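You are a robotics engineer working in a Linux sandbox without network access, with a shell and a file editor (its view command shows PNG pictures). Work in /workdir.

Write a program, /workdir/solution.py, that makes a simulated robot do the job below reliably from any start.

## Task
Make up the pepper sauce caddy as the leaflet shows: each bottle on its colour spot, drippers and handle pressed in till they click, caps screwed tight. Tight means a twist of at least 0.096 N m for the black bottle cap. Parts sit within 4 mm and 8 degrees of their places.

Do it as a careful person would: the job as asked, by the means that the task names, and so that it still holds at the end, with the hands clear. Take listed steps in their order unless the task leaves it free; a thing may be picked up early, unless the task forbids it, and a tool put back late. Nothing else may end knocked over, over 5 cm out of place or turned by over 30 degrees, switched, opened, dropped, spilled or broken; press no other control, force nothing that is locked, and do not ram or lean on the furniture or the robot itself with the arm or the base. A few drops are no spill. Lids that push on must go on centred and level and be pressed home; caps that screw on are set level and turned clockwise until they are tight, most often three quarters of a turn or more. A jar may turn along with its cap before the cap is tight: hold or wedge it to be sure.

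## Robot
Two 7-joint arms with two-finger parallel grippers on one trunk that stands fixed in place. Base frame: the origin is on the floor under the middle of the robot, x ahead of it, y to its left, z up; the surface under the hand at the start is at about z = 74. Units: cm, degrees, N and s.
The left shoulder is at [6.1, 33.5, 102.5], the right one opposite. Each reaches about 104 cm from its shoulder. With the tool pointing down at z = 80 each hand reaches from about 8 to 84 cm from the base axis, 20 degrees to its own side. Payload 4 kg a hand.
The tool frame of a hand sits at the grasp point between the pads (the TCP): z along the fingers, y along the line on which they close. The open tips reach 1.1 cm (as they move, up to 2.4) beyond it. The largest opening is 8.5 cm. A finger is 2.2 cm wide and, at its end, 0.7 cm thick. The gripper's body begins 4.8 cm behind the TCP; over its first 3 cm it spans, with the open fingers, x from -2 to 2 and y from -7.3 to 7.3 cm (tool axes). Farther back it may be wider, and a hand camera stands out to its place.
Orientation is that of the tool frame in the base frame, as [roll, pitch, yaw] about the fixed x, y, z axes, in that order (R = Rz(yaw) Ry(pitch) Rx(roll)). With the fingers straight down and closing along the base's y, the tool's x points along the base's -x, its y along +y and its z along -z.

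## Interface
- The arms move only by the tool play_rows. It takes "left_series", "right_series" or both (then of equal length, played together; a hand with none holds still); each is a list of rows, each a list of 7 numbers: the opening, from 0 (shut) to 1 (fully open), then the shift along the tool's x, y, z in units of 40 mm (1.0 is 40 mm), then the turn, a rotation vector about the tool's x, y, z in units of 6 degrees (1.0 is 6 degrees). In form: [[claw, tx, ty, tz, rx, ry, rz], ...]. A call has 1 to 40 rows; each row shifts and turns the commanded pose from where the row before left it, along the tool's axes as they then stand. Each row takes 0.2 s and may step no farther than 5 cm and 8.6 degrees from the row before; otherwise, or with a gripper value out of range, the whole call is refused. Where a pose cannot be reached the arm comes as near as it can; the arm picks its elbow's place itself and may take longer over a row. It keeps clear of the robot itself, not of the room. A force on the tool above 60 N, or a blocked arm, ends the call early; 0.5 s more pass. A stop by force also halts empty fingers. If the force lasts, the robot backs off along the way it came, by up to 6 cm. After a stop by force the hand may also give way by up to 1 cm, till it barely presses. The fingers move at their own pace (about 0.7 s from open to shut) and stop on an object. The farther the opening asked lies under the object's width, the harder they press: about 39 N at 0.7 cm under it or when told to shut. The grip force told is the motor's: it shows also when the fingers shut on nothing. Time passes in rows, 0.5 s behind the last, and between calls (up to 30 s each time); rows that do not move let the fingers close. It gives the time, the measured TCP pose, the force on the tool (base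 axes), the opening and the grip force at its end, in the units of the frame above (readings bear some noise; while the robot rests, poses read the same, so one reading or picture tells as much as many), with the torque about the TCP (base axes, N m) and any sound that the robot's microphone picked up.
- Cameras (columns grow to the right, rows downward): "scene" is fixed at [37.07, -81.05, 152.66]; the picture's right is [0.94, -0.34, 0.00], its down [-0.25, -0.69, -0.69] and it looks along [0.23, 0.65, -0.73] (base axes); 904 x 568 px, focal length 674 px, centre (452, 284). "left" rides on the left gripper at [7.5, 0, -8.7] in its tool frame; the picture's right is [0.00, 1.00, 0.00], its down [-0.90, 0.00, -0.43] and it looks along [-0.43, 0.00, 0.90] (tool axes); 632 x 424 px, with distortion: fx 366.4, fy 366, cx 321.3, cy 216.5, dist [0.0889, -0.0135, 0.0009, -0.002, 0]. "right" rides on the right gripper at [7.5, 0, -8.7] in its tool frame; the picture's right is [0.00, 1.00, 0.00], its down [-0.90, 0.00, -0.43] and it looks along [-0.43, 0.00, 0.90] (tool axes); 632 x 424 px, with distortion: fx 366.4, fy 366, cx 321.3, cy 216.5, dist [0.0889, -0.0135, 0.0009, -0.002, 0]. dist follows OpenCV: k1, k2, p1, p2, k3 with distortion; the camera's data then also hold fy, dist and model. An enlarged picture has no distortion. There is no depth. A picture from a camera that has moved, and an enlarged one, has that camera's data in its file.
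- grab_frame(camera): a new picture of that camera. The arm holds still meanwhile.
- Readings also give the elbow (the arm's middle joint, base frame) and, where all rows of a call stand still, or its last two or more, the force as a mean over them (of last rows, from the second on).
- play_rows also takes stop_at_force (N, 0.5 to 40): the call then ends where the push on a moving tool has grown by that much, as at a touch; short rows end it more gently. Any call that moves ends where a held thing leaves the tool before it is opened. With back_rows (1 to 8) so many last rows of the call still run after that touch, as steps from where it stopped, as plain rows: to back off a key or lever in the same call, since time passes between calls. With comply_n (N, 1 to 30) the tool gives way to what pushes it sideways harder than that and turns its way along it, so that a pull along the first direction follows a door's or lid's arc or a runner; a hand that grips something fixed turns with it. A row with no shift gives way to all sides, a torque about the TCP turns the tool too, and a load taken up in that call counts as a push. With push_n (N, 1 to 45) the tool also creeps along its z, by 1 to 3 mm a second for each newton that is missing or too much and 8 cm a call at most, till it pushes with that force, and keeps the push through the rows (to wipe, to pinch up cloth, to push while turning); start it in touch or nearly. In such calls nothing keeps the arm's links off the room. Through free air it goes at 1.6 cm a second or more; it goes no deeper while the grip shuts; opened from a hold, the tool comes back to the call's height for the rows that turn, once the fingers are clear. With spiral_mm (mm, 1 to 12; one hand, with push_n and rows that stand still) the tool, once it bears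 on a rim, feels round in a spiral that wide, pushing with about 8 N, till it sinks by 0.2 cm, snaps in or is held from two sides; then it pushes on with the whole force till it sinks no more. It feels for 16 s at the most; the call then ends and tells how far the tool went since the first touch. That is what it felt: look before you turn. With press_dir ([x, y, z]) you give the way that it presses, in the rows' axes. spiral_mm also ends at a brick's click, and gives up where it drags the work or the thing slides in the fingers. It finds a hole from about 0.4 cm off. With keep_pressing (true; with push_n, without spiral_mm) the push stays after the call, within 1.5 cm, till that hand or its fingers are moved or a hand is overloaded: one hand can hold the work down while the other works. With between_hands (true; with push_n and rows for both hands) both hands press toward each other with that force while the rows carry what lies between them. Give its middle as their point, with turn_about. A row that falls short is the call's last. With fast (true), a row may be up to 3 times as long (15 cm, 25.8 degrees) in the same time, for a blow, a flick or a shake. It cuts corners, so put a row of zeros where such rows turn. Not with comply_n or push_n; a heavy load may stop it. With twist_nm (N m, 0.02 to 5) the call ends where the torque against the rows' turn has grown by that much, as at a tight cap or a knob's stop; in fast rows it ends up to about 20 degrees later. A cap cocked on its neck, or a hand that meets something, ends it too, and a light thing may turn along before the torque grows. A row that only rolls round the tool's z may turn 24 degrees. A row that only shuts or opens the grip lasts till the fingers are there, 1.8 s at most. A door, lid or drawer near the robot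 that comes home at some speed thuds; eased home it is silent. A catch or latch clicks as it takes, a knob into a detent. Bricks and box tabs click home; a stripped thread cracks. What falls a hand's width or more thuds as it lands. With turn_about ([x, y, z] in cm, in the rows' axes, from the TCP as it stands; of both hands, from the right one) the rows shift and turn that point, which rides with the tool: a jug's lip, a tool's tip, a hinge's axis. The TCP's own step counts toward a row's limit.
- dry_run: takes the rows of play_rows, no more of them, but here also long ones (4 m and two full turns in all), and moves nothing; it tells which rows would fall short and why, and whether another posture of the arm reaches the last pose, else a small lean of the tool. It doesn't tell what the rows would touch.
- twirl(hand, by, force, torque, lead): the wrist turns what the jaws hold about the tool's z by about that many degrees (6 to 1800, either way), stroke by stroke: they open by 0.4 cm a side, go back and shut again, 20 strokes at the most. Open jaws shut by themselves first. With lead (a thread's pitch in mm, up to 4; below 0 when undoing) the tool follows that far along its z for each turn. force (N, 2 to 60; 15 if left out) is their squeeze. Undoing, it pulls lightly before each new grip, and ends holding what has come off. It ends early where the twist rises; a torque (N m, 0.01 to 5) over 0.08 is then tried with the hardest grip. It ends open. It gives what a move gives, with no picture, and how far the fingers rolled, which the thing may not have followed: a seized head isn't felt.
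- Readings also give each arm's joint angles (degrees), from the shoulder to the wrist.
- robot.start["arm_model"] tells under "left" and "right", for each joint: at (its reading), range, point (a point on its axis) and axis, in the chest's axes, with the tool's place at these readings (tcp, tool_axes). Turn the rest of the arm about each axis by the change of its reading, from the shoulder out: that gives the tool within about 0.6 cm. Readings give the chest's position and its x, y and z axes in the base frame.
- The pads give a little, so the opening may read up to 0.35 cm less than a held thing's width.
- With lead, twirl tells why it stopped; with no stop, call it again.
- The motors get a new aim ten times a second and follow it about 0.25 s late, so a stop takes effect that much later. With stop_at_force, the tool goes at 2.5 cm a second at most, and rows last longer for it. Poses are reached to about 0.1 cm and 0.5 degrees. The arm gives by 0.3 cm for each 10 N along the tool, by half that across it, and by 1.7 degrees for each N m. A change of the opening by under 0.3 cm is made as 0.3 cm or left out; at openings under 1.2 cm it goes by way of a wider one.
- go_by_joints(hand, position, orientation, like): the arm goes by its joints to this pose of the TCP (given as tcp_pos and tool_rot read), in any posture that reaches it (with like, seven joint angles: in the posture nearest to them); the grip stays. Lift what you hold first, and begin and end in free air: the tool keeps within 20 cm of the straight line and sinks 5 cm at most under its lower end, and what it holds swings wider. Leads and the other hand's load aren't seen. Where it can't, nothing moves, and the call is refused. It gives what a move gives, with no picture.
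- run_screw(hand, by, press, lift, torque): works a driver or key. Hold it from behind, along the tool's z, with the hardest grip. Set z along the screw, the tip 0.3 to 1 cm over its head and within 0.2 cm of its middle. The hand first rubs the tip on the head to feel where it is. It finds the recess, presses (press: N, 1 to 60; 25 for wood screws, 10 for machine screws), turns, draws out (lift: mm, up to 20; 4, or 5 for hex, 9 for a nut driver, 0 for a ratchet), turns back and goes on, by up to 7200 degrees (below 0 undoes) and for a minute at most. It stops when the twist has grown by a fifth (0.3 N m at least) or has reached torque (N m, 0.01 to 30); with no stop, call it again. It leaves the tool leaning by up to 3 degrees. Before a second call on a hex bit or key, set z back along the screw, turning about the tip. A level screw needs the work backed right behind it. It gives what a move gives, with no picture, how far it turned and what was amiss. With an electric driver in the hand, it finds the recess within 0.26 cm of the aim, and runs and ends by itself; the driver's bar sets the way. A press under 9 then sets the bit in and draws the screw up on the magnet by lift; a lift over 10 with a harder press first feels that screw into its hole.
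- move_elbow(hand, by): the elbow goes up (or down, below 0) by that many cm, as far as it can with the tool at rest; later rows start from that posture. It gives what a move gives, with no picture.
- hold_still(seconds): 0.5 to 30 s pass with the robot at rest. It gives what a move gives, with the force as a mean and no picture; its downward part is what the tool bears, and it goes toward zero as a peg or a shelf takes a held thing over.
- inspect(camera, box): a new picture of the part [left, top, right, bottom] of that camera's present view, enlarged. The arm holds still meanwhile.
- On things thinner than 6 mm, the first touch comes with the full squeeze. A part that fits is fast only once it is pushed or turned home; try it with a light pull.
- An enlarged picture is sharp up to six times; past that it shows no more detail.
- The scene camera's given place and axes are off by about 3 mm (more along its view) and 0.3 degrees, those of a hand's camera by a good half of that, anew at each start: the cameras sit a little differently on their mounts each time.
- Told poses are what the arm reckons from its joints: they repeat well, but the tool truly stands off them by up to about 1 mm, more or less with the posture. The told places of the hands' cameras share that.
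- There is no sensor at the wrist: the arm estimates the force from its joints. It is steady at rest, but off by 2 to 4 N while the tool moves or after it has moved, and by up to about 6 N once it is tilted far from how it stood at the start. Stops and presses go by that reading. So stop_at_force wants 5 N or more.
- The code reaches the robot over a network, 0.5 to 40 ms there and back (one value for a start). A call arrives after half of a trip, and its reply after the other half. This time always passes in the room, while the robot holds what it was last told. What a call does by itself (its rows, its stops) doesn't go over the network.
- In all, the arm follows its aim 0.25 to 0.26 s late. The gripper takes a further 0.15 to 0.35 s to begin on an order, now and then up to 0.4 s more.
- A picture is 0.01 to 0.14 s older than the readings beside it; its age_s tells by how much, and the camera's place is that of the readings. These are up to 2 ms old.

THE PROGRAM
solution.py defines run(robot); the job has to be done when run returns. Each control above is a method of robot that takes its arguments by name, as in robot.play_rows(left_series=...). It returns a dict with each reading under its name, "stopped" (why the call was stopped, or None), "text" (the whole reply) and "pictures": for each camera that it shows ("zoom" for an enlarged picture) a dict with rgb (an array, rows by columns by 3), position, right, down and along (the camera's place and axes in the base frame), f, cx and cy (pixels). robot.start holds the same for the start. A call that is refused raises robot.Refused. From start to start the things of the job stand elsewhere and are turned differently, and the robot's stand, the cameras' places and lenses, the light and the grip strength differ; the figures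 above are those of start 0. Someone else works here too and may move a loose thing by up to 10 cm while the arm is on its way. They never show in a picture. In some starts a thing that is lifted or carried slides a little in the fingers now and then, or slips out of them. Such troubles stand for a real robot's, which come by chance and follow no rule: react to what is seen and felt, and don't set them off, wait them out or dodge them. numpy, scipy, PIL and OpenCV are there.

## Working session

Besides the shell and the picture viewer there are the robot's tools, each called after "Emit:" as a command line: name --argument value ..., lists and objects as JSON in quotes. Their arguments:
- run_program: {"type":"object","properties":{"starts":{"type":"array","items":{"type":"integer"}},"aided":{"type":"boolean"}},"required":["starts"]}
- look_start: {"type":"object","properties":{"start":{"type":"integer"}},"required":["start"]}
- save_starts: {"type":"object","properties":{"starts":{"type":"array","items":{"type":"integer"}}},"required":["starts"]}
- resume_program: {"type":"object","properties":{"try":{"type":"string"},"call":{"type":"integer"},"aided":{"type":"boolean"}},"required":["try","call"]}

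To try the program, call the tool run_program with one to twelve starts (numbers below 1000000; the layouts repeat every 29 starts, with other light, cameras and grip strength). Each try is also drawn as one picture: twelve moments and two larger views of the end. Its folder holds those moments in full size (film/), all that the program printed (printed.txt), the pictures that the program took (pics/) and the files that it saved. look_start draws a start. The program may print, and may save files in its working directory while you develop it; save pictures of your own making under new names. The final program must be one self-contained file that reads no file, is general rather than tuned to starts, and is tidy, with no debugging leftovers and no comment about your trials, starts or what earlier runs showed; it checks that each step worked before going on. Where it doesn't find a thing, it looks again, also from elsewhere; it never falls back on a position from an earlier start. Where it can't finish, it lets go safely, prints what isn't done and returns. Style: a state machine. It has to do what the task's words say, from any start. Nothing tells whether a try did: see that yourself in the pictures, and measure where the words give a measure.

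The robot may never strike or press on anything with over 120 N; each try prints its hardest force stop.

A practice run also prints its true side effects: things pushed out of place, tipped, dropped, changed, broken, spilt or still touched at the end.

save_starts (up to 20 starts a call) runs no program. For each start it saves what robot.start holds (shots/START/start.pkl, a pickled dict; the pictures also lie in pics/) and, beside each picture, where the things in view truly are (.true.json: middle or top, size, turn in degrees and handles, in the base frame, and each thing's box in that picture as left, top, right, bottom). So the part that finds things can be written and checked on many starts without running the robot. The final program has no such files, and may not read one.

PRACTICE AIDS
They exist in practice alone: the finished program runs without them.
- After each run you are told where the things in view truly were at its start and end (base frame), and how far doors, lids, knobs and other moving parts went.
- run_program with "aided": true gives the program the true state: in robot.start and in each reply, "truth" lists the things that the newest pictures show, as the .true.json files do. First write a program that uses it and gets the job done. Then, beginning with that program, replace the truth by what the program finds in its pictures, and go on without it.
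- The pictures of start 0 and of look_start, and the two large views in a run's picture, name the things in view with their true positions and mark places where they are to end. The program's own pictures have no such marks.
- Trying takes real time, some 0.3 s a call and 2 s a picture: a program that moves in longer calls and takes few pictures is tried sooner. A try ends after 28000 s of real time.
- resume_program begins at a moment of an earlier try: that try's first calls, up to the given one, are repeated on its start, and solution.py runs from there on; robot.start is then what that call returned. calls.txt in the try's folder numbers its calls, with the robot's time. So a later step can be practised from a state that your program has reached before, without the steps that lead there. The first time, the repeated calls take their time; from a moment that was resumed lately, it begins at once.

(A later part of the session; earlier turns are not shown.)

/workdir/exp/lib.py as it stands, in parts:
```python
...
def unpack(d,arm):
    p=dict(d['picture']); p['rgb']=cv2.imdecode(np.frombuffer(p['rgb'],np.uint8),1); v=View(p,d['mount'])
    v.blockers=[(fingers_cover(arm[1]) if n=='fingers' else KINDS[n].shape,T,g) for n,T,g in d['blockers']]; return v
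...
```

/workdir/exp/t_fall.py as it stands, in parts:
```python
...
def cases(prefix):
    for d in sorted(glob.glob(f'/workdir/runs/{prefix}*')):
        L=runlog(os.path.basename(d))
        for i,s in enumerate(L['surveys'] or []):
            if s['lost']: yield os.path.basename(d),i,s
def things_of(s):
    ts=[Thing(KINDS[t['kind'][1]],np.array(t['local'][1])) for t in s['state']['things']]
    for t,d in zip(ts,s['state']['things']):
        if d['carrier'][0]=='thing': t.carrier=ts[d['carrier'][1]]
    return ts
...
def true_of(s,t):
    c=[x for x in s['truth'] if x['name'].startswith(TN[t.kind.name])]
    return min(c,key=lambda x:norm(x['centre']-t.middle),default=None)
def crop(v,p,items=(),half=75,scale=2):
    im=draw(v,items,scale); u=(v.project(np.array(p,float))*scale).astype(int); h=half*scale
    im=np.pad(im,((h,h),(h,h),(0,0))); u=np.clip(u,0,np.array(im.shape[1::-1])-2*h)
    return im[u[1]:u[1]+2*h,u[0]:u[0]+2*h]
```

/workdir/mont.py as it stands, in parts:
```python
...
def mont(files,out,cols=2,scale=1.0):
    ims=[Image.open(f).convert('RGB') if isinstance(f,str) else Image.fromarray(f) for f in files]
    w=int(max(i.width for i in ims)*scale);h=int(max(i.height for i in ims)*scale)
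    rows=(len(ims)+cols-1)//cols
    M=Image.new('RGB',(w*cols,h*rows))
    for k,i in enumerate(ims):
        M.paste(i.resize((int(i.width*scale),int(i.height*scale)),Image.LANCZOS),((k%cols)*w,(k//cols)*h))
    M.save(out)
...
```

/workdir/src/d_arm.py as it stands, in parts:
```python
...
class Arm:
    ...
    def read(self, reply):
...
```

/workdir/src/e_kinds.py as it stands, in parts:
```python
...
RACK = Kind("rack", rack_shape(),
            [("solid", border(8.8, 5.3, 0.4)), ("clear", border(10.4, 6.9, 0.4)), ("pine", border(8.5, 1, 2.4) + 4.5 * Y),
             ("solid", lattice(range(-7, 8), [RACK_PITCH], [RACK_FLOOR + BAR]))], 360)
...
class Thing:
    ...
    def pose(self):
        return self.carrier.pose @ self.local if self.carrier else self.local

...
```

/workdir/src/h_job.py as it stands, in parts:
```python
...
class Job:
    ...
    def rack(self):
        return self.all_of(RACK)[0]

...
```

```bash
cd /workdir && sed -n 1,345p src/h_job.py
```

```text
# ----------------------------------------------------------------------------
# The job as a state machine
# ----------------------------------------------------------------------------

# Views of the table for the left hand (mirrored for the right): x, y, the tool's yaw and pitch, distance.
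SIDE_VIEWS = ((58, 30, 40, 0, 48), (72, 30, 180, 36, 46), (52, 40, -70, 0, 42))
MIDDLE_VIEWS = ((76, -4, 150, 40, 46), (60, 2, 20, 0, 48))
PARKED = SIDE_VIEWS[-1]
VIEW_CHANGES = ((0, 0, 0, 0, 0), (-6, 8, -25, 0, 2), (-3, -8, 20, 0, -4))
# Where a part bears on the rim, the next tries go aside by these steps: toward the camera, across, and turned.
ASIDE = ((0, 0, 0), (0, 0, 0), (1, 0, 0), (-1, 0, 0), (0, 1, 0), (0, -1, 0), (0, 0, 1), (0, 0, -1),
         (2, 0, 0), (-2, 0, 0), (1, 1, 0), (-1, -1, 0), (1, -1, 0), (-1, 1, 0))
TIGHT, FIRM = 0.17, 0.27    # N m: a twist that proves a cap tight though the reading is rough, and the most to use
PATIENCE = 14               # troubles and detours for one step


class Missing(Trouble):
    def __init__(self, thing):
        super().__init__(f"the {thing.kind.name} is not where it was")
        self.thing = thing


class Step:
    """One part to be put into its seat on a base or, without a base, onto a free place of the table.

    Heights over the seat: at entry the two meet, from gap above that the hand aims, and at slack the part
    counts as in. A step that is given its part is a detour, which only makes that part fit to be taken;
    it may leave the part lying, as rest says."""

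    def __init__(self, name, kind, base=None, seat=None, entry=0.0, gap=2.5, slack=0.35, part=None, rest=None):
        self.name, self.kind, self.base, self.seat = name, kind, base, seat
        self.entry, self.gap, self.slack = entry, gap, slack
        self.part, self.is_detour = part, part is not None
        self.rest, self.misses = rest, 0


class Job:
    """Each state is a method that returns the next one; a Trouble leads to the state recover."""

    def __init__(self, robot):
        self.arms = [Arm(robot, side) for side in ("right", "left")]
        self.arm = self.arms[-1]
        self.first_views = [arm.calibrate() for arm in self.arms]
        self.things, self.steps, self.undone, self.lost = [], [], [], []
        self.failed_grasps, self.tried_seats = [], []
        self.grasp = self.seat = None
        self.has_aimed = False
        self.troubles = self.searches = self.clicks = self.rounds = 0

    def run(self):
        state = self.survey
        while state:
            try:
                state = state()
            except Trouble as trouble:
                state = self.recover(trouble)

    # Helpers: what is where

    @property
    def step(self):
        return self.steps[0]

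    @property
    def rack(self):
        return self.all_of(RACK)[0]

    def all_of(self, kind):
        return [thing for thing in self.things if thing.kind is kind]

    def obstacles(self, *but):
        return [thing for thing in self.things if not isinstance(thing.carrier, Arm) and thing not in but]

    def seat_pose(self):
        return self.step.base.pose @ self.seat if self.step.base else self.seat

    def tool_over_seat(self, height):
        return shift(z=height) @ self.seat_pose() @ inverse(self.step.part.local)

    def has_clicked(self):
        return self.grasp.arm.clicks > self.clicks

    def height_left(self):
        """How far the highest point of the part's foot is over its seat."""
        part = self.step.part
        return (apply(part.pose, part.kind.foot) - apply(self.seat_pose(), part.kind.foot))[:, 2].max()

    def hover_height(self, seat):
        """How high over its seat the part is clear of all things, whichever way it is a little off."""
        step = self.step
        if not step.base:
            return step.gap
        height = 13.0 if step.kind is HANDLE and not step.is_detour else step.entry + step.gap
        while height < 16 and part_clearance(step.kind, shift(z=height) @ seat, self.obstacles(step.part)) < 1.4:
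            height += 0.5
        return height

    # Helpers: moving

    def travel(self, arm, goal):
        path = route(arm, goal, self.obstacles())
        if not arm.can_follow(path):
            raise Blocked(f"the way is out of the {arm.side} arm's reach")
        arm.go(path)

    def take_post(self, arm, post):
        x, y, yaw, pitch, distance = post
        pose = viewpoint(arm, (x, arm.outward * y, TABLE), upright(arm.outward * yaw, pitch), distance)
        if arm.joints[1] < 0:
            arm.unwind(pose)
        self.travel(arm, pose)

    def use(self, arm):
        if arm is not self.arm:
            self.take_post(self.arm, PARKED)
            self.arm = arm

    def descend(self, slowly_from, beyond):
        """Lowers the part till it touches, but no farther than that beyond its seat."""
        start, left = self.arm.aim, self.height_left()
        near, end = (shift(z=-way) @ start for way in (max(0.0, left - slowly_from), left + beyond))
        self.arm.follow(line(start, near, 0.35) + line(near, end, 0.1), stop_at_force=9)

    def let_go(self):
        """Leaves the part in its seat."""
        self.step.part.put(self.seat_pose(), self.step.base)
        self.arm.held = None
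        self.arm.set_opening(self.grasp.width + LET_GO)

    # Helpers: looking

    def look_round(self, change):
        """Pictures of the whole table from both hands."""
        views = []
        for arm, posts in zip(self.arms, (SIDE_VIEWS, MIDDLE_VIEWS[::-1] + SIDE_VIEWS[1::-1] + SIDE_VIEWS[2:])):
            if self.things:
                self.use(arm)
            for post in posts:
                self.take_post(arm, np.add(post, change) if post != PARKED else post)
                views.append(arm.look())
        return views

    def sight(self, thing, spread, points=None):
        """Looks closely at a thing; gives the support and its pose. spread is the doubt in level axes."""
        arm, pose = self.arm, thing.pose
        if points is None:
            points = thing.kind.outline
        view = arm.look(np.vstack([apply(pose, points) + aside for aside in circle(2.5 * spread[0], 0, 4)]))
        view.blockers += [(other.kind.shape, other.pose, 0.05) for other in self.obstacles(thing)
                          if apart(other.pose, pose) < 25]
        axes = pose if thing.stands() else shift(*thing.middle)

        def fit(change):
            def pose_of(n):
                return axes @ change @ nudge(n) @ inverse(axes) @ pose
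            numbers, support, _ = fit_edges([view], thing.kind.shape, pose_of, spread)
            return support, pose_of(numbers)

        fits = [fit(np.eye(4))]
        if fits[0][0] < 0.65:
            changes = [shift(*aside) for aside in circle(2.5 * spread[0], 0, 6)]
            changes += [turn(z=times * spread[5]) for times in (-3, 3, -6, 6) if thing.kind.period]
            fits += [(support - 0.05, found) for support, found in map(fit, changes)]
        if thing.kind in DIVIDERS and thing.carrier is None:
            fits.append(fit(inverse(axes) @ best_of(fits) @ thing.kind.flip @ inverse(pose) @ axes))
        return max(fits, key=lambda pair: pair[0])

    def view_of_load(self):
        """A picture of the held part, with all poses in the tool's frame."""
        arm, part = self.arm, self.arm.held
        view = arm.look(np.vstack([apply(part.pose, part.kind.outline) + aside for aside in circle(0.7, 0, 4)]))
        view.blockers = view.blockers[:1] + [(other.kind.shape, other.pose, 0.05) for other in self.obstacles()
                                             if apart(other.pose, part.pose) < 15]
        return view.seen_from(arm.pose)

    def sight_load(self, widely=True):
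        """Looks how the held part sits in the fingers, in which it may have slid or swung by its weight.

        The handle's posts are faint against the caddy, so it is looked at from several heights on the way down."""
        arm, part = self.arm, self.arm.held
        views, pads = [self.view_of_load()], shift(z=finger_tip(arm.width) - 0.7)
        twist = {0: 0.01, 90: 2.0}.get(part.kind.period, 0.4)

        def fit(local, wide=1, roll=0.4, doubt=0.0):
            def local_of(n):
                return pads @ nudge([*n[:5], 0]) @ inverse(pads) @ local @ turn(z=n[5])
            spread = [0.12 * wide, 0.07, 0.1 * wide, roll, 1.2 * wide, twist]
            numbers, support, _ = fit_edges(views, part.kind.shape, local_of, spread)
            return support - 0.01 * (wide - 1) - doubt, local_of(numbers)

        fits = [fit(part.local)]
        if widely and part.kind is HANDLE and not self.step.is_detour:
            for _ in range(2):
                arm.move(shift(z=-2.5) @ arm.aim)
                views.append(self.view_of_load())
            fits = [fit(part.local @ shift(z=BAR) @ turn(x=roll) @ shift(z=-BAR), wide, 0.8)
                    for roll in np.arange(-9, 10, 1.5) for wide in (1, 3)]
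        elif widely:
            down = -arm.pose[2, :3]
            lever = np.cross(apply(part.local, part.kind.middle) - pads[:3, 3], down)[1]
            swings = np.sign(lever) * np.arange(0, 20 if abs(lever) > 1 else 1, 4)
            fits += [fit(shift(*drop * down) @ pads @ turn(y=swing) @ inverse(pads) @ part.local, doubt=0.04)
                     for drop in (0, 0.4, 0.8, 1.2) for swing in swings]
        if widely:
            fits += [fit(best_of(fits), wide) for wide in (4, 9)]
        return fit(best_of(fits))

    def measure_load(self, widely=True):
        support, local = self.sight_load(widely)
        if support < 0.4:
            raise Trouble(f"the {self.arm.held.kind.name} is not plain to see in the fingers")
        self.arm.held.local = local

    def measure_base(self):
        """Looks where the seat is now; a bottle with its dripper in is told by the dripper."""
        step = self.step
        target, points = step.base, None
        if step.kind is CAP:
            target, = [thing for thing in self.all_of(DRIPPER) if thing.carrier is step.base]
        if step.kind is DRIPPER:
            points = np.vstack([circle(1.6, MOUTH), circle(1.6, COLLAR)])
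        support, pose = self.sight(target, [0.15, 0.15, 0.06, 0.01, 0.01, 1.0], points)
        if support < 0.5:
            support, pose = self.sight(target, [0.6, 0.6, 0.06, 0.01, 0.01, 4.0], points)
        if support < 0.45:
            raise Missing(step.base.carrier or step.base)
        step.base.put(pose if target is step.base else pose @ inverse(target.local), step.base.carrier)

    # Helpers: choosing

    def levers(self):
        """The hands and grips that can turn the part further up from how the step lays it."""
        step, homes = self.step, self.rack.pose @ IN_RACK[HANDLE] @ HANDLE.turns
        return [(arm, lever) for arm in self.arms for lever in (step.rest.levers if step.rest else ())
                if step.kind is not HANDLE or arm.strain(homes @ lever.pose).min() < np.inf]

    def seats(self):
        """The poses in which the step may leave its part, and their costs."""
        step, others = self.step, self.obstacles(self.step.part)
        if step.base:
            return step.base.pose @ step.seat @ step.kind.turns, np.zeros(len(step.kind.turns))
        if step.kind is CADDY:
            return places_for_caddy(step.part, self.arms, others)
        return places_for_part(step.part, step.rest, self.levers(), self.arms, others, self.tried_seats)

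    def choose(self, grasps, is_held=False):
        """Chooses among grasps, and how the part is to be left. Tells whether any will do."""
        step, choice, (seats, costs) = self.step, {}, self.seats()
        hover = shift(z=self.hover_height(seats[0]))

        @functools.cache
        def onward_cost(i):
            grasps = [Grasp(arm, Thing(step.kind, seats[i]), lever) for arm, lever in self.levers()]
            return cheapest(grasps, lambda grasp: grasp.arm.strain(seats[i] @ grasp.grip) / 2,
                            lambda grasp: grasp.crowding(self.obstacles(step.part)))[1]

        def first_cost(grasp):
            arm = grasp.arm
            change = 1.0 if arm is not self.arm else abs(arm.spin_to(grasp.ways()[0][0])) / 500
            return (grasp.strain() + change + apart(grasp.thing.pose, seats[costs.argmin()]) / 30
                    + 10 * sum(grasp.is_like(other) for other in self.failed_grasps))

        def further_cost(grasp):
            arm, cost = grasp.arm, 0 if is_held else grasp.crowding(self.obstacles())
            turned = min(step.kind.turns if step.rest else [np.eye(4)], key=lambda t: (seats[0] @ t @ grasp.grip)[2, 2])
            tools, others = seats @ (turned @ grasp.grip), self.obstacles(grasp.thing, step.base)
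            if cost == np.inf or tools[0, 2, 2] > -0.4:
                return np.inf
            strains = (costs + np.maximum(arm.strain(tools), arm.strain(hover @ tools))
                       + abs(arm.posture(tools)[4] - arm.posture(grasp.thing.pose @ grasp.grip)[4]) / 500)

            def crowded(i):
                poses = tools[i], hover @ tools[i], tools[i] @ shift(z=-STANDOFF)
                here = crowding(min(hand_clearance(pose, grasp.width + LET_GO, others) for pose in poses)) / 2
                return here + onward_cost(i) if step.rest and here < np.inf else here

            best, more = cheapest(np.argsort(strains)[np.unique(np.geomspace(1, len(seats), 48).round()).astype(int) - 1],
                                  strains.__getitem__, crowded)
            choice[grasp] = seats[best or 0] @ turned
            return cost + more + grasp.slant(choice[grasp])

        grasp, _ = cheapest(grasps, (lambda _: 0) if is_held else first_cost, further_cost)
        if grasp:
            self.grasp, step.part = grasp, grasp.thing
            self.seat = inverse(step.base.pose) @ choice[grasp] if step.base else choice[grasp]
        return grasp is not None

    def grasps_of(self, parts):
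        return [Grasp(arm, part, grip) for part in parts for grip in part.grips() for arm in self.arms]

    def plan_detour(self, part, grasps, is_held=False):
        """Puts a step first that sets a part down to be taken afresh: as it stood at first if that can be done,
        else as little fallen as can be."""
        detours = [Step("set down", part.kind, part=part, rest=rest) for rest in (None, *part.kind.rests)]
        if part.kind is HANDLE:
            detours[0] = Step("put back", HANDLE, self.rack, IN_RACK[HANDLE], 2.0, 1.5, 0.6, part)
        for detour in detours:
            self.steps.insert(0, detour)
            if self.choose(grasps, is_held):
                return True
            self.steps.pop(0)
        return False

    # States: the plain course of the job

    def survey(self):
        """Finds all things and lists the steps of the leaflet."""
        survey, things = Survey(self.first_views + self.look_round(VIEW_CHANGES[self.troubles % 3])), []
        self.first_views = []
        for kind in [LEAFLET, CADDY, RACK, STRIP, *list(BOTTLES.values())[::-1]] + [CAP] * 4 + [DRIPPER] * 4:
            pose = survey.find(kind)
            if pose is None:
                raise Trouble(f"no {kind.name} in sight")
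            found = [Thing(kind, pose)]
            if kind is RACK:
                found += [Thing(part, home, found[0]) for part, home in IN_RACK.items()]
            for thing in found:
                survey.explain(thing)
            things += found
        caddy = things[1]
        spots, floor = survey.spots(caddy), shift(z=FLOOR)
        self.things, self.troubles = things, 0
        bottles = [self.all_of(BOTTLES[colour])[0] for colour in COLOURS]
        if max(norm(caddy.pose[:2, 3] - arm.shoulder[:2]) for arm in self.arms) > EASY_REACH:
            self.steps.append(Step("caddy brought nearer", CADDY))
        self.steps += [Step("long divider", LONG, caddy, floor, RIM - FLOOR, 2.0),
                       Step("short divider", SHORT, caddy, floor @ turn(z=90), RIM - FLOOR, 2.0)]
        self.steps += [Step(colour + " bottle", BOTTLES[colour], caddy, shift(*spots[colour]), RIM - FLOOR, 2.0)
                       for colour in COLOURS]
        self.steps += [Step("dripper of the " + bottle.kind.name, DRIPPER, bottle, shift(z=MOUTH - PLUG),
                            PLUG, 3.0, 0.45) for bottle in bottles]
        self.steps += [Step("cap of the " + bottle.kind.name, CAP, bottle, shift(z=COLLAR + 0.1), 2.4, 4.5, 1.8)
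                       for bottle in bottles]
        self.steps.append(Step("handle", HANDLE, caddy, floor, SOCKET_TOP - FLOOR, 1.0, 0.6))
        return self.plan

    def plan(self):
        """Chooses the part, the hand and the grip; a part that has fallen or is hard to take is set down first."""
        if not self.steps:
            return self.finish
        step, self.has_aimed = self.step, False
        parts = [t for t in self.all_of(step.kind) if t.carrier is None or t.carrier.kind is RACK]
        step.part = parts[0]
```

```bash
cd /workdir && sed -n 346,700p src/h_job.py
```

```text
        if self.choose(self.grasps_of([part for part in parts if part.stands()])):
            return self.approach
        self.troubles += 1
        for part in parts if self.troubles <= PATIENCE else ():
            grasps = [grasp for grasp in self.grasps_of([part])
                      if grasp.strain() < np.inf and grasp.crowding(self.obstacles()) < np.inf]
            if grasps and self.plan_detour(part, grasps):
                return self.approach
        if self.troubles <= PATIENCE and apply(step.part.pose, step.kind.outline)[:, 2].max() < TABLE + 7:
            return self.drag
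        raise Trouble(f"no clear grip on the {step.kind.name}")

    def approach(self):
        """Brings the hand over the part and looks where it is now."""
        part = self.step.part
        self.use(self.grasp.arm)
        self.arm.opening = self.grasp.width + SPARE
        self.travel(self.arm, self.grasp.ways()[0][0])
        yaw = min(8.0, 12 / part.kind.radius) if part.kind.period else 0.01
        spread = [0.3, 0.3, 0.06, 1.5 if part.carrier else 0.01, 0.01, yaw]
        support, pose = self.sight(part, spread if part.stands() else [0.25, 0.25, 0.06, 1.0, 1.0, 2.0])
        if support < (0.45 if part.stands() else 0.35):
            raise Missing(part)
        is_flipped = pose[:3, 2] @ part.pose[:3, 2] < 0
        part.put(pose, part.carrier)
        return self.resume if is_flipped else self.take

    def take(self):
        arm, part, width = self.arm, self.step.part, self.grasp.width
        way_in, way_out = self.grasp.ways()
        arm.settle(way_in[0], np.zeros((1, 3)), 0.12)
        if not arm.follow(through(way_in, 0.5), stop_at_force=12):
            if norm(arm.pose[:3, 3] - way_in[-1][:3, 3]) > 0.4:
                raise Trouble(f"the fingers met something on their way to the {part.kind.name}")
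            arm.move(shift(z=0.15) @ arm.pose)
        arm.set_opening(width - 0.8)
        if abs(arm.width - width) > 0.35:
            raise Trouble(f"the fingers closed to {arm.width:.1f} cm on the {part.kind.name}")
        part.carrier, part.local, arm.held, arm.held_width = arm, inverse(self.grasp.grip), part, width
        arm.go(through([arm.aim] + way_out, 0.6))
        return self.carry

    def carry(self):
        self.rounds, self.clicks, self.has_aimed = 0, self.grasp.arm.clicks, True
        self.travel(self.arm, self.tool_over_seat(self.hover_height(self.seat_pose())))
        return self.aim

    def aim(self):
        """Looks at the held part and at its seat, and again from nearer where the first look was from afar."""
        arm, step = self.arm, self.step
        self.measure_load()
        if not step.base:
            return self.set_down
        if step.kind in DIVIDERS and norm(rotation_vector(step.part.local @ self.grasp.grip)) > 6:
            raise Trouble(f"the {step.kind.name} has swung in the fingers")
        self.measure_base()
        near, height = step.entry + step.gap, self.height_left()
        if height > near + 2:
            arm.go(through([arm.aim, self.tool_over_seat(height), self.tool_over_seat(near)], 1.5), stop_at_force=12)
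            self.measure_load(widely=False)
            self.measure_base()
        return self.enter

    def enter(self):
        """Feels the part's foot past the rim."""
        arm, step = self.arm, self.step
        along, across, turned = 0.07 * np.array(ASIDE[step.misses % len(ASIDE)])
        pivot = shift(*self.seat_pose()[:3, 3]) @ turn(z=heading(arm.aim))
        aside = pivot @ shift(along, across) @ turn(z=np.degrees(turned / max(step.kind.radius, 3))) @ inverse(pivot)
        arm.settle(aside @ self.tool_over_seat(step.entry + 0.3), apply(step.part.local, step.kind.foot))
        is_free = arm.follow(line(arm.aim, shift(z=-1.1) @ arm.aim, 0.1), stop_at_force=7)
        if step.kind.radius > 4:
            if not is_free:
                return self.miss
            self.measure_load(widely=step.kind is not HANDLE)
        return self.lower if self.height_left() < step.entry - 0.3 else self.miss

    def lower(self):
        step = self.step
        self.descend(step.slack + 0.2, 0.35)
        if self.height_left() > step.slack:
            return self.miss
        if step.is_detour:
            return self.release
        return {DRIPPER: self.press, HANDLE: self.push_home, CAP: self.screw}.get(step.kind, self.release)

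    def set_down(self):
        step = self.step
        self.arm.settle(self.tool_over_seat(step.gap), apply(step.part.local, step.kind.outline), 0.08)
        self.descend(0.8, 1.0)
        self.tried_seats.append(self.seat)
        return self.release

    def miss(self):
        """Lifts the part off the rim for another try; now and then it is to be taken afresh."""
        step = self.step
        step.misses += 1
        self.arm.move(shift(z=self.hover_height(self.seat_pose()) - self.height_left()) @ self.arm.pose, 1.0)
        if step.misses % (3 if step.kind in DIVIDERS else 7) == 0:
            raise Trouble(f"the {step.kind.name} does not go in")
        return self.aim

    def press(self):
        """Presses the held part in till it clicks."""
        for force in (22, 30):
            self.arm.push_down(force)
            if self.has_clicked():
                return self.release
        return self.push_home

    def push_home(self):
        """Lets go of the part and presses on its top with shut fingers till it clicks."""
        arm, step = self.arm, self.step
        self.let_go()
        arm.move(arm.aim @ shift(z=-4.5), 1.5)
        arm.set_opening(0)
        yaw, top = split(arm.aim)[1], step.kind.height + (0.3 if step.kind is HANDLE else 0)
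        for along, force in ((0, 40), (-5.5, 40), (5.5, 40), (0, 45)) if step.kind is HANDLE else ((0, 40),):
            point = shift(*apply(step.part.pose, (along, 0, top)))
            pose = min((point @ upright(yaw, pitch, roll) @ shift(z=-finger_tip(1.1))
                        for pitch in (0, -10, 10) for roll in (0, -10, 10)), key=lambda p: arm.strain(p) + lean(p) / 5)
            arm.move(shift(z=1.5) @ pose, 2.0)
            arm.follow(line(arm.aim, shift(z=-0.5) @ pose, 0.25), stop_at_force=8)
            arm.push_down(force)
            arm.move(shift(z=1.5) @ pose, 1.0)
            if along > 0 and self.has_clicked():
                break
        if not self.has_clicked():
            self.undone.append(f"{step.name} (no click was heard)")
        arm.opening = 5.0
        self.travel(arm, self.seat_pose() @ self.grasp.grip @ shift(z=-STANDOFF))
        return self.check

    def screw(self):
        """Lets the cap settle on its thread and sets the hand upright round it."""
        arm, cap = self.arm, self.step.part
        self.let_go()
        arm.move(shift(*cap.pose[:3, 3] + 1.7 * Z) @ upright(split(arm.pose)[1]) @ shift(z=-finger_tip(CAP_WIDTH)), 1)
        return self.run_down

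    def run_down(self):
        arm = self.arm
        arm.call("twirl", hand=arm.side, by=900, force=20, torque=0.06, lead=2.5)
        arm.aim, arm.opening = arm.pose, arm.width
        return self.tighten

    def tighten(self):
        """Turns the cap on with the hardest grip while the cell holds the bottle, then sets the bottle square."""
        arm, twists = self.arm, [0.0]
        arm.set_opening(0)
        idle = arm.twist
        while len(twists) < 10 and sorted(twists)[-2:][0] < FIRM:
            arm.follow([arm.aim @ turn(z=angle) for angle in (2, 4, 4, 4)])
            twists.append(arm.twist - idle)
        arm.follow([arm.aim @ turn(z=-angle) for angle in (2, 4, 6, 8)])
        self.rounds += 1
        if sorted(twists)[-2] < TIGHT:
            if self.rounds < 4:
                return self.screw
            self.undone.append(f"{self.step.name} (it did not come tight)")
        return self.release

    def release(self):
        self.let_go()
        self.arm.move(self.arm.aim @ shift(z=-STANDOFF), 1.5)
        return self.check

    def check(self):
        step = self.step
        support, pose = self.sight(step.part, [0.12, 0.12, 0.15, 0.5, 0.5, 1.0])
        if support < 0.4 or norm(pose[:3, 3] - step.part.pose[:3, 3]) > 0.6:
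            raise Trouble(f"the {step.kind.name} does not sit in its place")
        return self.next_step

    def next_step(self):
        if not self.steps.pop(0).is_detour:
            self.troubles, self.searches, self.failed_grasps, self.tried_seats = 0, 0, [], []
        return self.plan

    def finish(self):
        self.take_post(self.arm, PARKED)
        return self.report

    def report(self):
        left = self.undone + [step.name for step in self.steps if not step.is_detour]
        for name in left if self.things else ["all of it, as not all things were found"]:
            print("Not done:", name)

    # States: after a trouble

    def recover(self, trouble):
        """Decides what to do about a trouble; moves nothing."""
        arm = self.arm
        print("Trouble:", trouble)
        self.troubles += 1
        for each in self.arms:
            each.aim = each.pose
        has_slipped = arm.has_lost_load()
        if has_slipped:
            arm.held.put(arm.held.pose, None)
            arm.held = None
        if self.troubles > PATIENCE + 2 or not self.steps and self.things:
            return self.report
        if self.troubles > (PATIENCE if self.things else 3):
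            return self.give_up
        if not self.things:
            return self.survey
        part = self.step.part
        if arm.held:
            self.lost = [trouble.thing] if isinstance(trouble, Missing) else []
            return self.lift_clear
        if not has_slipped and not isinstance(trouble, Missing) and self.grasp:
            self.failed_grasps.append(self.grasp)
        self.lost = [thing for thing in self.things if thing.carrier is None and part.rests_on(thing)
                     and thing is not part] + [part]
        return self.back_off

    def lift_clear(self):
        """Lifts the held part clear; then looks for its lost base, or sets the part down to take it afresh."""
        arm = self.arm
        ways = [line(arm.aim, arm.within_reach(pose), 1.0) for pose in (shift(z=4) @ arm.aim, arm.aim @ shift(z=-4))]
        arm.go(max(ways, key=lambda way: round(min(1, *(clearance(arm, pose, self.obstacles()) for pose in way)))))
        if self.lost:
            return self.search
        if self.step.is_detour:
            self.tried_seats.append(self.seat_pose())
            self.steps.pop(0)
        self.failed_grasps.append(self.grasp)
        if not self.plan_detour(arm.held, [self.grasp], True) and not self.choose([self.grasp], True):
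            raise Trouble(f"no place to set the {arm.held.kind.name} down")
        return self.carry

    def back_off(self):
        arm = self.arm
        arm.set_opening(max(arm.width, self.grasp.width + LET_GO) if self.grasp else arm.width)
        if hand_clearance(arm.pose, arm.opening, self.things) < 3:
            arm.move(arm.within_reach(arm.aim @ shift(z=-STANDOFF)), 1.5)
        return self.search

    def search(self):
        """Looks from several sides for things that were moved or have fallen; then over the whole table."""
        arm, views = self.arm, []
        self.searches += 1
        if not arm.held:
            arm.opening = FULL_OPENING
        if self.searches % 4 or arm.held:
            aside = circle(5, 0, 5)[2 * self.searches % 5] * (self.searches > 1)
            for pose in lookouts(arm, np.array([*self.lost[-1].middle[:2], TABLE]) + aside, self.obstacles(*self.lost)):
                with contextlib.suppress(Blocked):
                    self.travel(arm, pose)
                    views.append(arm.look())
                if len(views) == 4:
                    break
        if len(views) < 2:
            views += self.look_round(VIEW_CHANGES[self.searches // 4 % 3]) if not arm.held else [arm.look()]
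        for first, lost in enumerate(self.lost):
            known = [thing for thing in self.obstacles() if not any(map(thing.rests_on, self.lost[first:]))]
            self.relocate(lost, Lookout(views, known))
        return self.carry if arm.held else self.resume

    def relocate(self, lost, lookout):
        """Notes where a lost thing is now, and whether that is its place in the rack or the step's seat."""
        kind, step = lost.kind, self.step
        homes = [(self.rack, self.rack.pose @ IN_RACK[kind], 3.0, 0.5)] if kind in IN_RACK else []
        if lost is step.part and step.base and not step.is_detour and self.has_aimed:
            homes.append((step.base, self.seat_pose(), 0.5, step.slack + 0.2))
        pose = lookout.locate(lost, [home[1] for home in homes]) if kind.rests else lookout.find(kind)
        if pose is None:
            raise Missing(lost)
        if kind is CADDY:
            pose = pose @ turn(z=180 * round(wrap(heading(lost.pose) - heading(pose)) / 180))
        lost.put(pose, None)
        homes.append((None, shift(*pose[:2, 3], TABLE) @ turn(z=heading(pose)), 0.5, 0.3))
        for base, seat, along, up in homes:
            if lost.sits_in(seat, along, up):
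                lost.put(seat @ shift((inverse(seat) @ pose)[0, 3] if base is self.rack else 0), base)
                break

    def resume(self):
        """Goes on with the step; a part that is in its seat already is only fastened."""
        arm, step = self.arm, self.step
        if step.is_detour:
            self.steps.pop(0)
        if step.is_detour or not step.base or step.part.carrier is not step.base:
            return self.plan
        if step.kind not in (DRIPPER, CAP, HANDLE) or step.kind is not CAP and self.has_clicked():
            return self.next_step
        self.use(self.grasp.arm)
        arm, grip = self.arm, step.part.pose @ self.grasp.grip
        arm.opening = self.grasp.width + LET_GO
        self.travel(arm, grip @ shift(z=-STANDOFF))
        arm.move(shift(z=1.0) @ grip, 0.5, stop_at_force=12)
        return self.screw if step.kind is CAP else self.push_home

    def drag(self):
        """Presses shut fingers on a part that cannot be gripped where it lies, and draws it into the open."""
        part = self.step.part
        arm, pose, way = plan_drag(part, self.arms, self.obstacles(part))
        self.use(arm)
        arm.set_opening(0)
        self.travel(arm, shift(z=1.5) @ pose)
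        arm.follow(line(arm.aim, shift(z=-2.5) @ pose, 0.2), stop_at_force=6)
        arm.bear_down(8, [arm.aim] * 3 + line(arm.aim, shift(*way) @ arm.aim, 0.3))
        arm.ease_off(8)
        arm.move(shift(z=4.0) @ arm.aim, 1.5)
        part.put(shift(*way) @ part.pose, None)
        self.lost = [part]
        return self.search

    def give_up(self):
        """Lowers what is held till it touches, lets go, and takes the hand away."""
        arm = self.arm
        if arm.held:
            drop = apply(arm.held.pose, arm.held.kind.outline)[:, 2].min() - TABLE + 0.5
            arm.follow(line(arm.aim, shift(z=-drop) @ arm.aim, 0.5), stop_at_force=8)
            arm.held.put(arm.held.pose, None)
            arm.held = None
            arm.set_opening(arm.width + LET_GO)
            arm.move(arm.within_reach(arm.aim @ shift(z=-STANDOFF)), 1.5)
        return self.finish


def run(robot):
    Job(robot).run()
```

```bash
cd /workdir && cat exp/t_fall2.py exp/lib.py exp/dev.py exp/drop.py exp/drops1.py exp/ed.py; ls runs 2>/dev/null | tail -30; ls
```

```text
exec(open('/workdir/exp/t_fall.py').read())
import time
ims=[]
for r,i,s in cases(sys.argv[1]):
    ts=things_of(s); t=ts[s['lost'][-1]]; tr=true_of(s,t)
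    t0=time.time(); views=[unpack(*v) for v in s['views']]
    L=Lookout(views,[x for x in ts if not x.rests_on(t) and x.carrier is not None or x.carrier is None and x is not t])
    rates=[]; r0=L.rate
    def rate(*a):
        x=r0(*a); rates.append(x); return x
    L.rate=rate
    rack=[x for x in ts if x.kind is RACK][0]
    p=L.locate(t,[rack.pose@IN_RACK[t.kind]] if t.kind in IN_RACK else [])
    err=lambda p:norm(apply(p,t.kind.middle)-tr['centre'])
    print(r[4:],t.kind.name,f"{time.time()-t0:.0f}s tilt {tr['tilt']} ->",'none' if p is None else f"{err(p):.2f} t{np.degrees(np.arccos(p[2,2])):.0f} up{p[2,:3]}",f"first {rates[0][0]:.2f}({err(rates[0][1]):.1f}) last",' '.join(f'{x[0]:.3f}' for x in rates[-4:]),'best wrong',f"{max([x[0] for x in rates if err(x[1])>1],default=0):.2f}")
    if p is not None and tr['tilt']>10: ims+=[crop(unpack(*v),tr['centre'],[(t.kind.shape,p)]) for v in s['views'][1:3]]
mont(ims,'/workdir/tmp/a.png',5,.9)
import glob,json,pickle,sys
for _f in sorted(glob.glob('/workdir/src/[a-z]_*.py')): exec(compile(open(_f).read(),_f,'exec'))
exec(open('/workdir/exp/dims.py').read())
from PIL import Image
sys.path.insert(0,'/workdir')
from mont import mont
np.set_printoptions(precision=2,suppress=True,linewidth=170)
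def start(s): return load(f'/workdir/shots/{s}/start.pkl')
def truth(s):
    th={}
    for c in ('scene','left','right'):
        for t in json.load(open(f'/workdir/shots/{s}/pics/000_{c}.true.json'))['things']: th[(t['name'],tuple(t['centre']))]=t
    return list(th.values())
def survey_views(s):
    d=load(glob.glob(f'/workdir/runs/*_start{s}/survey.pkl')[0]); out=[]
    for p,m,T,w in d['views']:
        v=View(p,m); v.blockers.append((fingers_cover(w),T,0.15)); out.append(v)
    return out,list(d['truth'].values())
def tpose(t): return shift(t['centre'][0],t['centre'][1],t['foot_top_z'][0])@turn(z=t['yaw'])
SURV=[0,1,2,3,4,5,6,7,9,11,12,13]
KINDS={k.name:k for k in [CADDY,RACK,STRIP,LEAFLET,LONG,SHORT,HANDLE,DRIPPER,CAP,*BOTTLES.values()]}
NAME={'gift caddy':CADDY,'short dark divider':RACK,'dripper rack':STRIP,'white dripper':DRIPPER,'black bottle cap':CAP,**{c+' sauce bottle':BOTTLES[c] for c in COLOURS}}
def unpack(d,arm):
    p=dict(d['picture']); p['rgb']=cv2.imdecode(np.frombuffer(p['rgb'],np.uint8),1); v=View(p,d['mount'])
    v.blockers=[(fingers_cover(arm[1]) if n=='fingers' else KINDS[n].shape,T,g) for n,T,g in d['blockers']]; return v
def runlog(r): return load(f'/workdir/runs/{r}/log.pkl')
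def show_fits(r,idx,out='/workdir/tmp/a.png',cols=3,scale=.85):
    L=runlog(r); ims=[]
    for i in idx:
        f=L['fits'][i]; v=unpack(f['view'],f['arm']); ims.append(draw(v,[(KINDS[f['kind']].shape,f['after'])]))
    mont(ims,out,cols,scale)


# ---------------- development logging only ----------------
import pickle, traceback, time
np.set_printoptions(precision=2, suppress=True, linewidth=200)
_L = dict(calls=0, clock=0, truth=[], fits=[], job=None, seen=set(), states=[])
_F = []
def log(*a):
    if not _F: _F.append(open("log.txt", "w"))
    print(f"[{_L['calls']} {_L['clock']:.0f}s]", *a, file=_F[0], flush=True)
_STD = ("clock", "left_", "right_", "chest", "left joints", "right joints")
_call = Arm.call
def call(self, control, **k):
    _L["calls"] += 1
    r = _call(self, control, **k)
    _L["clock"] = r.get("clock", _L["clock"])
    _L["g"] = r.get(self.side + "_grasp_force", _L.get("g"))
    if "truth" in r: _L["truth"] = r["truth"]
    if _L["state"] == "tighten": _L.setdefault("tz", []).append(self.twist)
    if control == "dry_run":
        if "short" in r["text"]: log("    dry_run", r["text"][:300])
    elif control not in ("inspect", "grab_frame"):
        extra = [l for l in r["text"].split("\n") if not l.startswith(_STD)]
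        opts = {a: b for a, b in k.items() if "series" not in a and a not in ("hand", "press_dir", "position", "orientation", "like")}
        extra = [l for l in extra if not l.startswith("stopped in")]
        if extra or r["stopped"] or control != "play_rows" or ("push_n" in opts and _L["state"] != "tighten"):
            off = self.pose[:3, 3] - self.aim[:3, 3]
            log("    ", control, opts, "off", off, "F", self.force, "T", np.array(r[self.side + "_ft_torque"]), "w", self.width, "|", r["stopped"], "|", " / ".join(extra)[:400])
    return r
Arm.call = call
_NAMES = {id(k.shape): k.name for k in [CADDY, RACK, STRIP, LEAFLET, LONG, SHORT, HANDLE, DRIPPER, CAP, *BOTTLES.values()]}
_View_init = View.__init__
def _vi(self, picture, mount=np.eye(4)):
    _View_init(self, picture, mount); self.picture, self.mount = picture, mount
View.__init__ = _vi
def _pack(v):
    p = dict(v.picture); p["rgb"] = cv2.imencode(".png", p["rgb"])[1].tobytes()
    return dict(picture=p, mount=v.mount, blockers=[(_NAMES.get(id(s), "fingers"), T, g) for s, T, g in v.blockers])
_look = Arm.look
def look(self, points=None):
    v = _look(self, points); v.arm = (self.pose, self.width); _L["view"] = v; return v
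Arm.look = look
def _true_of(pose):
    best = None
    for t in _L["truth"]:
        d = np.array([t["centre"][0], t["centre"][1], t["foot_top_z"][0]]) - pose[:3, 3]
        if best is None or norm(d) < norm(best[0]): best = (d, t)
    return "" if best is None else f"true {best[1]['name'][:9]} d{best[0]} yaw{wrap(best[1]['yaw'] - heading(pose), 90):.0f} tilt{best[1]['tilt']}"
def _true_mid(thing):
    t = min(_L["truth"], key=lambda t: norm(t["centre"] - thing.middle), default=None)
    return "" if t is None else f"true {t['name'][:9]} d{t['centre'] - thing.middle} tilt{t['tilt']}"
def _six(d): return np.concatenate([d[:3, 3], rotation_vector(d)])
def _keep(tag, thing, before, after, support):
    v = _L["view"]
    _L["fits"].append(dict(tag=tag, call=_L["calls"], state=_L["state"], kind=thing.kind.name, before=before, after=after, support=support, view=_pack(v), arm=v.arm, truth=_L["truth"]))
_sight = Job.sight
def sight(self, thing, *a, **k):
    before = thing.pose; r = _sight(self, thing, *a, **k)
    log(f"   #{len(_L['fits'])} see {thing.kind.name} sup {r[0]:.2f}", _six(inverse(before) @ r[1]), _true_of(r[1]))
    _keep("see", thing, before, r[1], r[0]); return r
Job.sight = sight
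_sl = Job.sight_load
def sight_load(self, *a, **k):
    part = self.arm.held; before = part.local; r = _sl(self, *a, **k); T = self.arm.pose
    d = np.concatenate([r[1][:3, 3] - before[:3, 3], rotation_vector(r[1] @ inverse(before))])
    log(f"   #{len(_L['fits'])} load {part.kind.name} sup {r[0]:.2f}", d, _true_of(T @ r[1]))
    _keep("load", part, T @ before, T @ r[1], r[0]); return r
Job.sight_load = sight_load
ONLY = None; SIDE_LOOK = False
class _Stop(Exception): pass
_locate = Lookout.locate
def locate(self, part, likely):
    rates = []; r0 = self.rate
    def rate(*a):
        r = r0(*a); rates.append(r); return r
    self.rate = rate; p = _locate(self, part, likely)
    log("    locate", " ".join(f"{s:.2f}" for s, _ in rates)); return p
Lookout.locate = locate
_Survey_init = Survey.__init__
def _si(self, views):
    _L.setdefault("surveys", []).append(dict(views=[(_pack(v), getattr(v, "arm", (None, 8.5))) for v in views], truth=_L["truth"], state=_snapshot(_L["job"]),
        lost=[_L["job"].things.index(t) for t in _L["job"].lost], call=_L["calls"]))
    _Survey_init(self, views)
Survey.__init__ = _si
def _wrap_state(name):
    f = getattr(Job, name)
    def g(self, *a):
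        _L["state"] = name; c0 = _L["calls"]
        if name == "plan": _L["states"].append((c0, _snapshot(self)))
        if name == "recover": log("TROUBLE", *a)
        if name == "tighten":
            b = self.step.base.pose; g = lambda n: min([t for t in _L["truth"] if n in t["name"]] or [dict(yaw=0, centre=[0, 0, 0])], key=lambda t: norm(t["centre"][:2] - b[:2, 3]))
            log(f"before caddy {g('gift')['yaw']} bottle-caddy {wrap(g('sauce')['yaw'] - g('gift')['yaw'], 90)} cap-bottle {wrap(g('cap')['yaw'] - g('sauce')['yaw'])}")
        r = f(self, *a)
        note = ""
        if name == "survey" and ONLY: self.steps = [s for s in self.steps if ONLY(s)]
        if name == "search": note = "; ".join(f"found {t.kind.name} at {t.middle} up {t.pose[2, :3]} " + _true_mid(t) for t in self.lost)
        if name == "tighten":
            b = self.step.base.pose; g = lambda n: min([t for t in _L["truth"] if n in t["name"]] or [dict(yaw=0, centre=[0, 0, 0])], key=lambda t: norm(t["centre"][:2] - b[:2, 3]))
            note = f"caddy {g('gift')['yaw']} bottle-caddy {wrap(g('sauce')['yaw'] - g('gift')['yaw'], 90)} cap-bottle {wrap(g('cap')['yaw'] - g('sauce')['yaw'])} z {g('cap')['centre'][2]} tz {_L.pop('tz', [])}"
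        if name == "plan" and self.steps and self.grasp:
            note = f"== {self.step.name}: {self.grasp.arm.side} lean {lean(self.step.part.pose @ self.grasp.grip):.0f} at {self.step.part.pose[:2, 3]}" + ("" if self.step.base else f" -> {self.seat[:3, 3]} up {self.seat[2, :3]} lean {lean(self.seat @ self.grasp.grip):.0f}")
        if name in ("enter", "lower", "press", "set_down") and self.steps and self.arm.held:
            note = f"left {_six(inverse(self.seat_pose()) @ self.step.part.pose)} misses {self.step.misses}"
        if name == "take": note = f"w {self.arm.width} g {_L.get('g')} F {self.arm.force}"
        if note or name in ("survey", "finish"): log(name, note)
        return r
    g.__name__ = name
    setattr(Job, name, g)
for _n in [n for n in "survey plan approach take carry aim enter lower set_down miss press push_home screw run_down tighten back_off release check finish recover search lift_clear give_up drag resume".split() if hasattr(Job, n)]: _wrap_state(_n)
_KINDS = {k.name: k for k in [CADDY, RACK, STRIP, LEAFLET, LONG, SHORT, HANDLE, DRIPPER, CAP, *BOTTLES.values()]}
class _P(pickle.Pickler):
    def persistent_id(self, o):
        if isinstance(o, Kind): return ("kind", o.name)
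        if isinstance(o, Arm): return ("arm", o.side)
        if isinstance(o, type) and o.__name__ in ("Thing", "Step", "Grasp"): return ("class", o.__name__)
def _snapshot(job):
    idx = {id(t): i for i, t in enumerate(job.things)}
    conv = lambda v: ("thing", idx[id(v)]) if isinstance(v, Thing) else ("kind", v.name) if isinstance(v, Kind) else ("plain", None) if isinstance(v, Rest) else ("arm", v.side) if isinstance(v, Arm) else ("array", v.tolist()) if isinstance(v, np.ndarray) else ("plain", v)
    return dict(things=[{a: conv(b) for a, b in vars(t).items()} for t in job.things], steps=[{a: conv(b) for a, b in vars(s).items()} for s in job.steps],
                arm=job.arm.side, arms={a.side: (a.camera.tolist(), a.mount.tolist()) for a in job.arms})
_L["state"] = ""
def run(robot):
    job = _L["job"] = Job(robot); t0 = time.time()
    try:
        job.run()
    except Exception:
        log(traceback.format_exc()); print(traceback.format_exc()[-600:])
    finally:
        log("END real", round(time.time() - t0), "left", len(job.steps))
        pickle.dump(dict(surveys=_L.get("surveys"), fits=_L["fits"], states=_L["states"]), open("log.pkl", "wb"))

# ---- development only: forced drops
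_RNG = None
def DROP(job, step): return None
_carry = Job.carry
def carry(self):
    k = DROP(self, self.step)
    if k is None or getattr(self.step, "dropped", 0) or self.step.is_detour: return _carry(self)
    self.step.dropped = 1; arm = self.arm
    path = route(arm, self.tool_over_seat(self.hover_height(self.seat_pose())), self.obstacles())
    if k: arm.follow(path[:k])
    part = arm.held; arm.opening = arm.width + 0.7; arm.held = None
    arm.follow(path[k:k + 2] if k else [arm.aim] * 2)
    part.put(arm.pose @ part.local, None)
    log("FORCED DROP", k, "at", part.pose[:3, 3])
    raise Trouble(f"the {part.kind.name} was dropped")
Job.carry = carry
_init = Job.__init__
def _ji(self, robot):
    global _RNG, _SEED
    _SEED = int(robot.start["pictures"]["scene"]["rgb"][::7, ::7].sum() % 9973)
    _RNG = np.random.default_rng(_SEED); _init(self, robot)
Job.__init__ = _ji
ONLY = lambda s: s.kind in (CADDY, LONG, SHORT, HANDLE) or "brown" in s.name or s.name == "green bottle"
def DROP(job, step):
    if step.kind is CADDY: return None
    chance = 1.0 if "bottle" in step.kind.name else 0.7 if step.kind is HANDLE else 0.5
    if _RNG.random() > chance: return None
    return int(_RNG.choice([0, 0, 1, 2, 3] if step.kind in (LONG, SHORT, HANDLE) else [1, 2, 3, 4]))
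def sub(f,a,b,n=1):
    s=open(f).read(); assert s.count(a)>=1,(f,a); open(f,'w').write(s.replace(a,b) if n==0 else s.replace(a,b,n))
def between(f,a,b,new):
    s=open(f).read(); i=s.index(a); j=s.index(b,i) if b else len(s); open(f,'w').write(s[:i]+new+s[j:])
A,B,C,D,K,F,G,J=['/workdir/src/'+n for n in 'a_geom.py b_fit.py c_shapes.py d_arm.py e_kinds.py f_find.py g_plan.py h_job.py'.split()]
DEV='/workdir/exp/dev.py'
011_start8
012_start3
013_start3
014_start29
014_start30
014_start31
014_start32
014_start33
014_start34
014_start35
014_start36
014_start38
014_start39
015_start0
016_start11
016_start13
016_start14
016_start2
016_start3
016_start8
017_start11
018_start11
019_start0
019_start1
019_start2
019_start3
019_start4
019_start5
019_start6
019_start7
build.py
exp
lg.sh
mont.py
pics
pm.py
runs
shots
sm.py
solution.py
src
start0
stats.py
tmp
```

```bash
cd /workdir && cat exp/t_fall.py; (time python3 exp/t_fall2.py 019) 2>&1 | cut -c1-190 | tail -50
```

```text
exec(open('/workdir/exp/lib.py').read())
import os
def cases(prefix):
    for d in sorted(glob.glob(f'/workdir/runs/{prefix}*')):
        L=runlog(os.path.basename(d))
        for i,s in enumerate(L['surveys'] or []):
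            if s['lost']: yield os.path.basename(d),i,s
def things_of(s):
    ts=[Thing(KINDS[t['kind'][1]],np.array(t['local'][1])) for t in s['state']['things']]
    for t,d in zip(ts,s['state']['things']):
        if d['carrier'][0]=='thing': t.carrier=ts[d['carrier'][1]]
    return ts
TN={'long divider':'long pale','short divider':'short dark','handle':'caddy handle','cap':'black','dripper':'white',**{c+' bottle':c for c in COLOURS},'caddy':'gift'}
def true_of(s,t):
    c=[x for x in s['truth'] if x['name'].startswith(TN[t.kind.name])]
    return min(c,key=lambda x:norm(x['centre']-t.middle),default=None)
def crop(v,p,items=(),half=75,scale=2):
    im=draw(v,items,scale); u=(v.project(np.array(p,float))*scale).astype(int); h=half*scale
    im=np.pad(im,((h,h),(h,h),(0,0))); u=np.clip(u,0,np.array(im.shape[1::-1])-2*h)
    return im[u[1]:u[1]+2*h,u[0]:u[0]+2*h]
start0 short divider 14s tilt 90 -> 0.26 t93 up[-0.   -1.   -0.05] first 0.09(9.1) last 0.169 0.087 0.164 0.167 best wrong 0.11
start0 short divider 14s tilt 90 -> 9.05 t5 up[ 0.   -0.09  1.  ] first 0.28(9.1) last 0.279 0.194 0.280 0.309 best wrong 0.28
start0 short divider 15s tilt 90 -> 0.26 t78 up[-0.14  0.97  0.22] first 0.06(9.0) last 0.222 0.144 0.205 0.211 best wrong 0.11
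start0 short divider 23s tilt 90 -> 0.32 t94 up[-0.01 -1.   -0.07] first 0.02(9.8) last 0.150 0.107 0.149 0.150 best wrong 0.05
start0 short divider 24s tilt 90 -> 13.56 t165 up[-0.01  0.26 -0.97] first 0.01(4.5) last 0.286 0.286 0.153 0.190 best wrong 0.29
start0 short divider 13s tilt 90 -> 13.88 t12 up[-0.   -0.2   0.98] first 0.01(4.8) last 0.332 0.288 0.185 0.189 best wrong 0.33
start0 short divider 14s tilt 90 -> 15.91 t10 up[0.02 0.17 0.99] first 0.00(5.5) last 0.231 0.244 0.169 0.146 best wrong 0.24
start0 short divider 15s tilt 90 -> 16.83 t3 up[-0.01 -0.05  1.  ] first 0.00(5.0) last 0.288 0.309 0.168 0.094 best wrong 0.31
start0 short divider 24s tilt 90 -> 16.53 t32 up[0.01 0.53 0.85] first 0.00(5.2) last 0.359 0.370 0.227 0.242 best wrong 0.37
start0 short divider 15s tilt 90 -> 20.06 t160 up[ 0.32  0.11 -0.94] first 0.00(5.3) last 0.291 0.297 0.146 0.122 best wrong 0.30
start1 brown bottle 16s tilt 88 -> 0.16 t87 up[ 0.7  -0.72  0.05] first 0.03(4.6) last 0.170 0.040 0.120 0.142 best wrong 0.11
start1 green bottle 16s tilt 0 -> 0.31 t0 up[-0. -0.  1.] first 0.25(0.3) last 0.285 0.179 0.228 0.250 best wrong 0.00
start1 dripper 5s tilt 152 -> 0.36 t168 up[ 0.14  0.14 -0.98] first 0.15(0.3) last 0.168 0.226 0.169 0.169 best wrong 0.00
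start1 cap 4s tilt 90 -> 0.46 t93 up[ 1.    0.03 -0.05] first 0.06(1.0) last 0.075 0.059 0.072 0.071 best wrong 0.06
start1 handle 18s tilt 105 -> 0.38 t104 up[ 0.01 -0.97 -0.24] first 0.00(8.7) last 0.319 0.068 0.319 0.319 best wrong 0.19
start2 short divider 14s tilt 83 -> 0.30 t84 up[ 0.13 -0.99  0.1 ] first 0.03(4.0) last 0.079 0.055 0.078 0.080 best wrong 0.06
start2 short divider 14s tilt 90 -> 0.20 t90 up[ 1.  0. -0.] first 0.07(16.1) last 0.422 0.384 0.076 0.075 best wrong 0.22
start2 brown bottle 16s tilt 90 -> 0.40 t88 up[ 1.   -0.01  0.03] first 0.21(0.4) last 0.211 0.057 0.139 0.145 best wrong 0.17
start3 long divider 16s tilt 0 -> 0.19 t1 up[-0.01  0.01  1.  ] first 0.19(0.2) last 0.061 0.046 0.036 0.035 best wrong 0.06
start3 short divider 14s tilt 106 -> 9.47 t2 up[-0.   -0.03  1.  ] first 0.16(9.5) last 0.191 0.135 0.192 0.183 best wrong 0.16
start3 short divider 15s tilt 90 -> 17.83 t4 up[ 0.04 -0.06  1.  ] first 0.00(10.8) last 0.259 0.242 0.154 0.170 best wrong 0.26
start3 short divider 15s tilt 90 -> 18.45 t158 up[ 0.38  0.05 -0.92] first 0.00(10.0) last 0.292 0.278 0.241 0.179 best wrong 0.30
start3 short divider 23s tilt 90 -> 19.39 t159 up[ 0.27  0.23 -0.94] first 0.00(10.9) last 0.265 0.250 0.218 0.167 best wrong 0.27
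start3 short divider 15s tilt 90 -> 18.40 t157 up[ 0.37  0.12 -0.92] first 0.00(9.4) last 0.277 0.263 0.161 0.186 best wrong 0.29
start4 long divider 16s tilt 126 -> 0.10 t126 up[-0.01 -0.81 -0.59] first 0.03(2.2) last 0.244 0.169 0.244 0.241 best wrong 0.09
start4 long divider 16s tilt 90 -> 0.11 t90 up[-0. -1. -0.] first 0.03(7.8) last 0.481 0.393 0.480 0.480 best wrong 0.03
Traceback (most recent call last):
  File "/workdir/exp/t_fall2.py", line 4, in <module>
    for r,i,s in cases(sys.argv[1]):
                 ~~~~~^^^^^^^^^^^^^
  File "<string>", line 5, in cases
  File "<string>", line 26, in runlog
  File "<string>", line 4, in load
FileNotFoundError: [Errno 2] No such file or directory: '/workdir/runs/019_start5/log.pkl'

real	6m43.477s
user	7m35.917s
sys	0m2.787s
```

```bash
cd /workdir && cat > exp/t_v.py <<'E'
exec(open('/workdir/exp/t_fall.py').read())
ims=[]
for r,n in (('019_start0',1),('019_start3',1)):
    _,i,s=list(cases(r))[n]
    ts=things_of(s); t=ts[s['lost'][-1]]; tr=true_of(s,t); rack=[x for x in ts if x.kind is RACK][0]
    print(r,i,tr['centre'],rack.pose[:3,3], t.middle)
    ims+=[crop(unpack(*v),(np.array(tr['centre'])+rack.pose[:3,3])/2,[],110,2) for v in s['views']]
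mont(ims,'/workdir/tmp/a.png',4,.8)
E
python3 exp/t_v.py
```

```text
019_start0 2 [85.9, 20.7, 74.4] [77.48 18.32 74.  ] [85.7  20.76 74.24]
019_start3 2 [66.9, 30.4, 75.8] [60.54 23.02 74.  ] [59.26 19.78 88.32]
```

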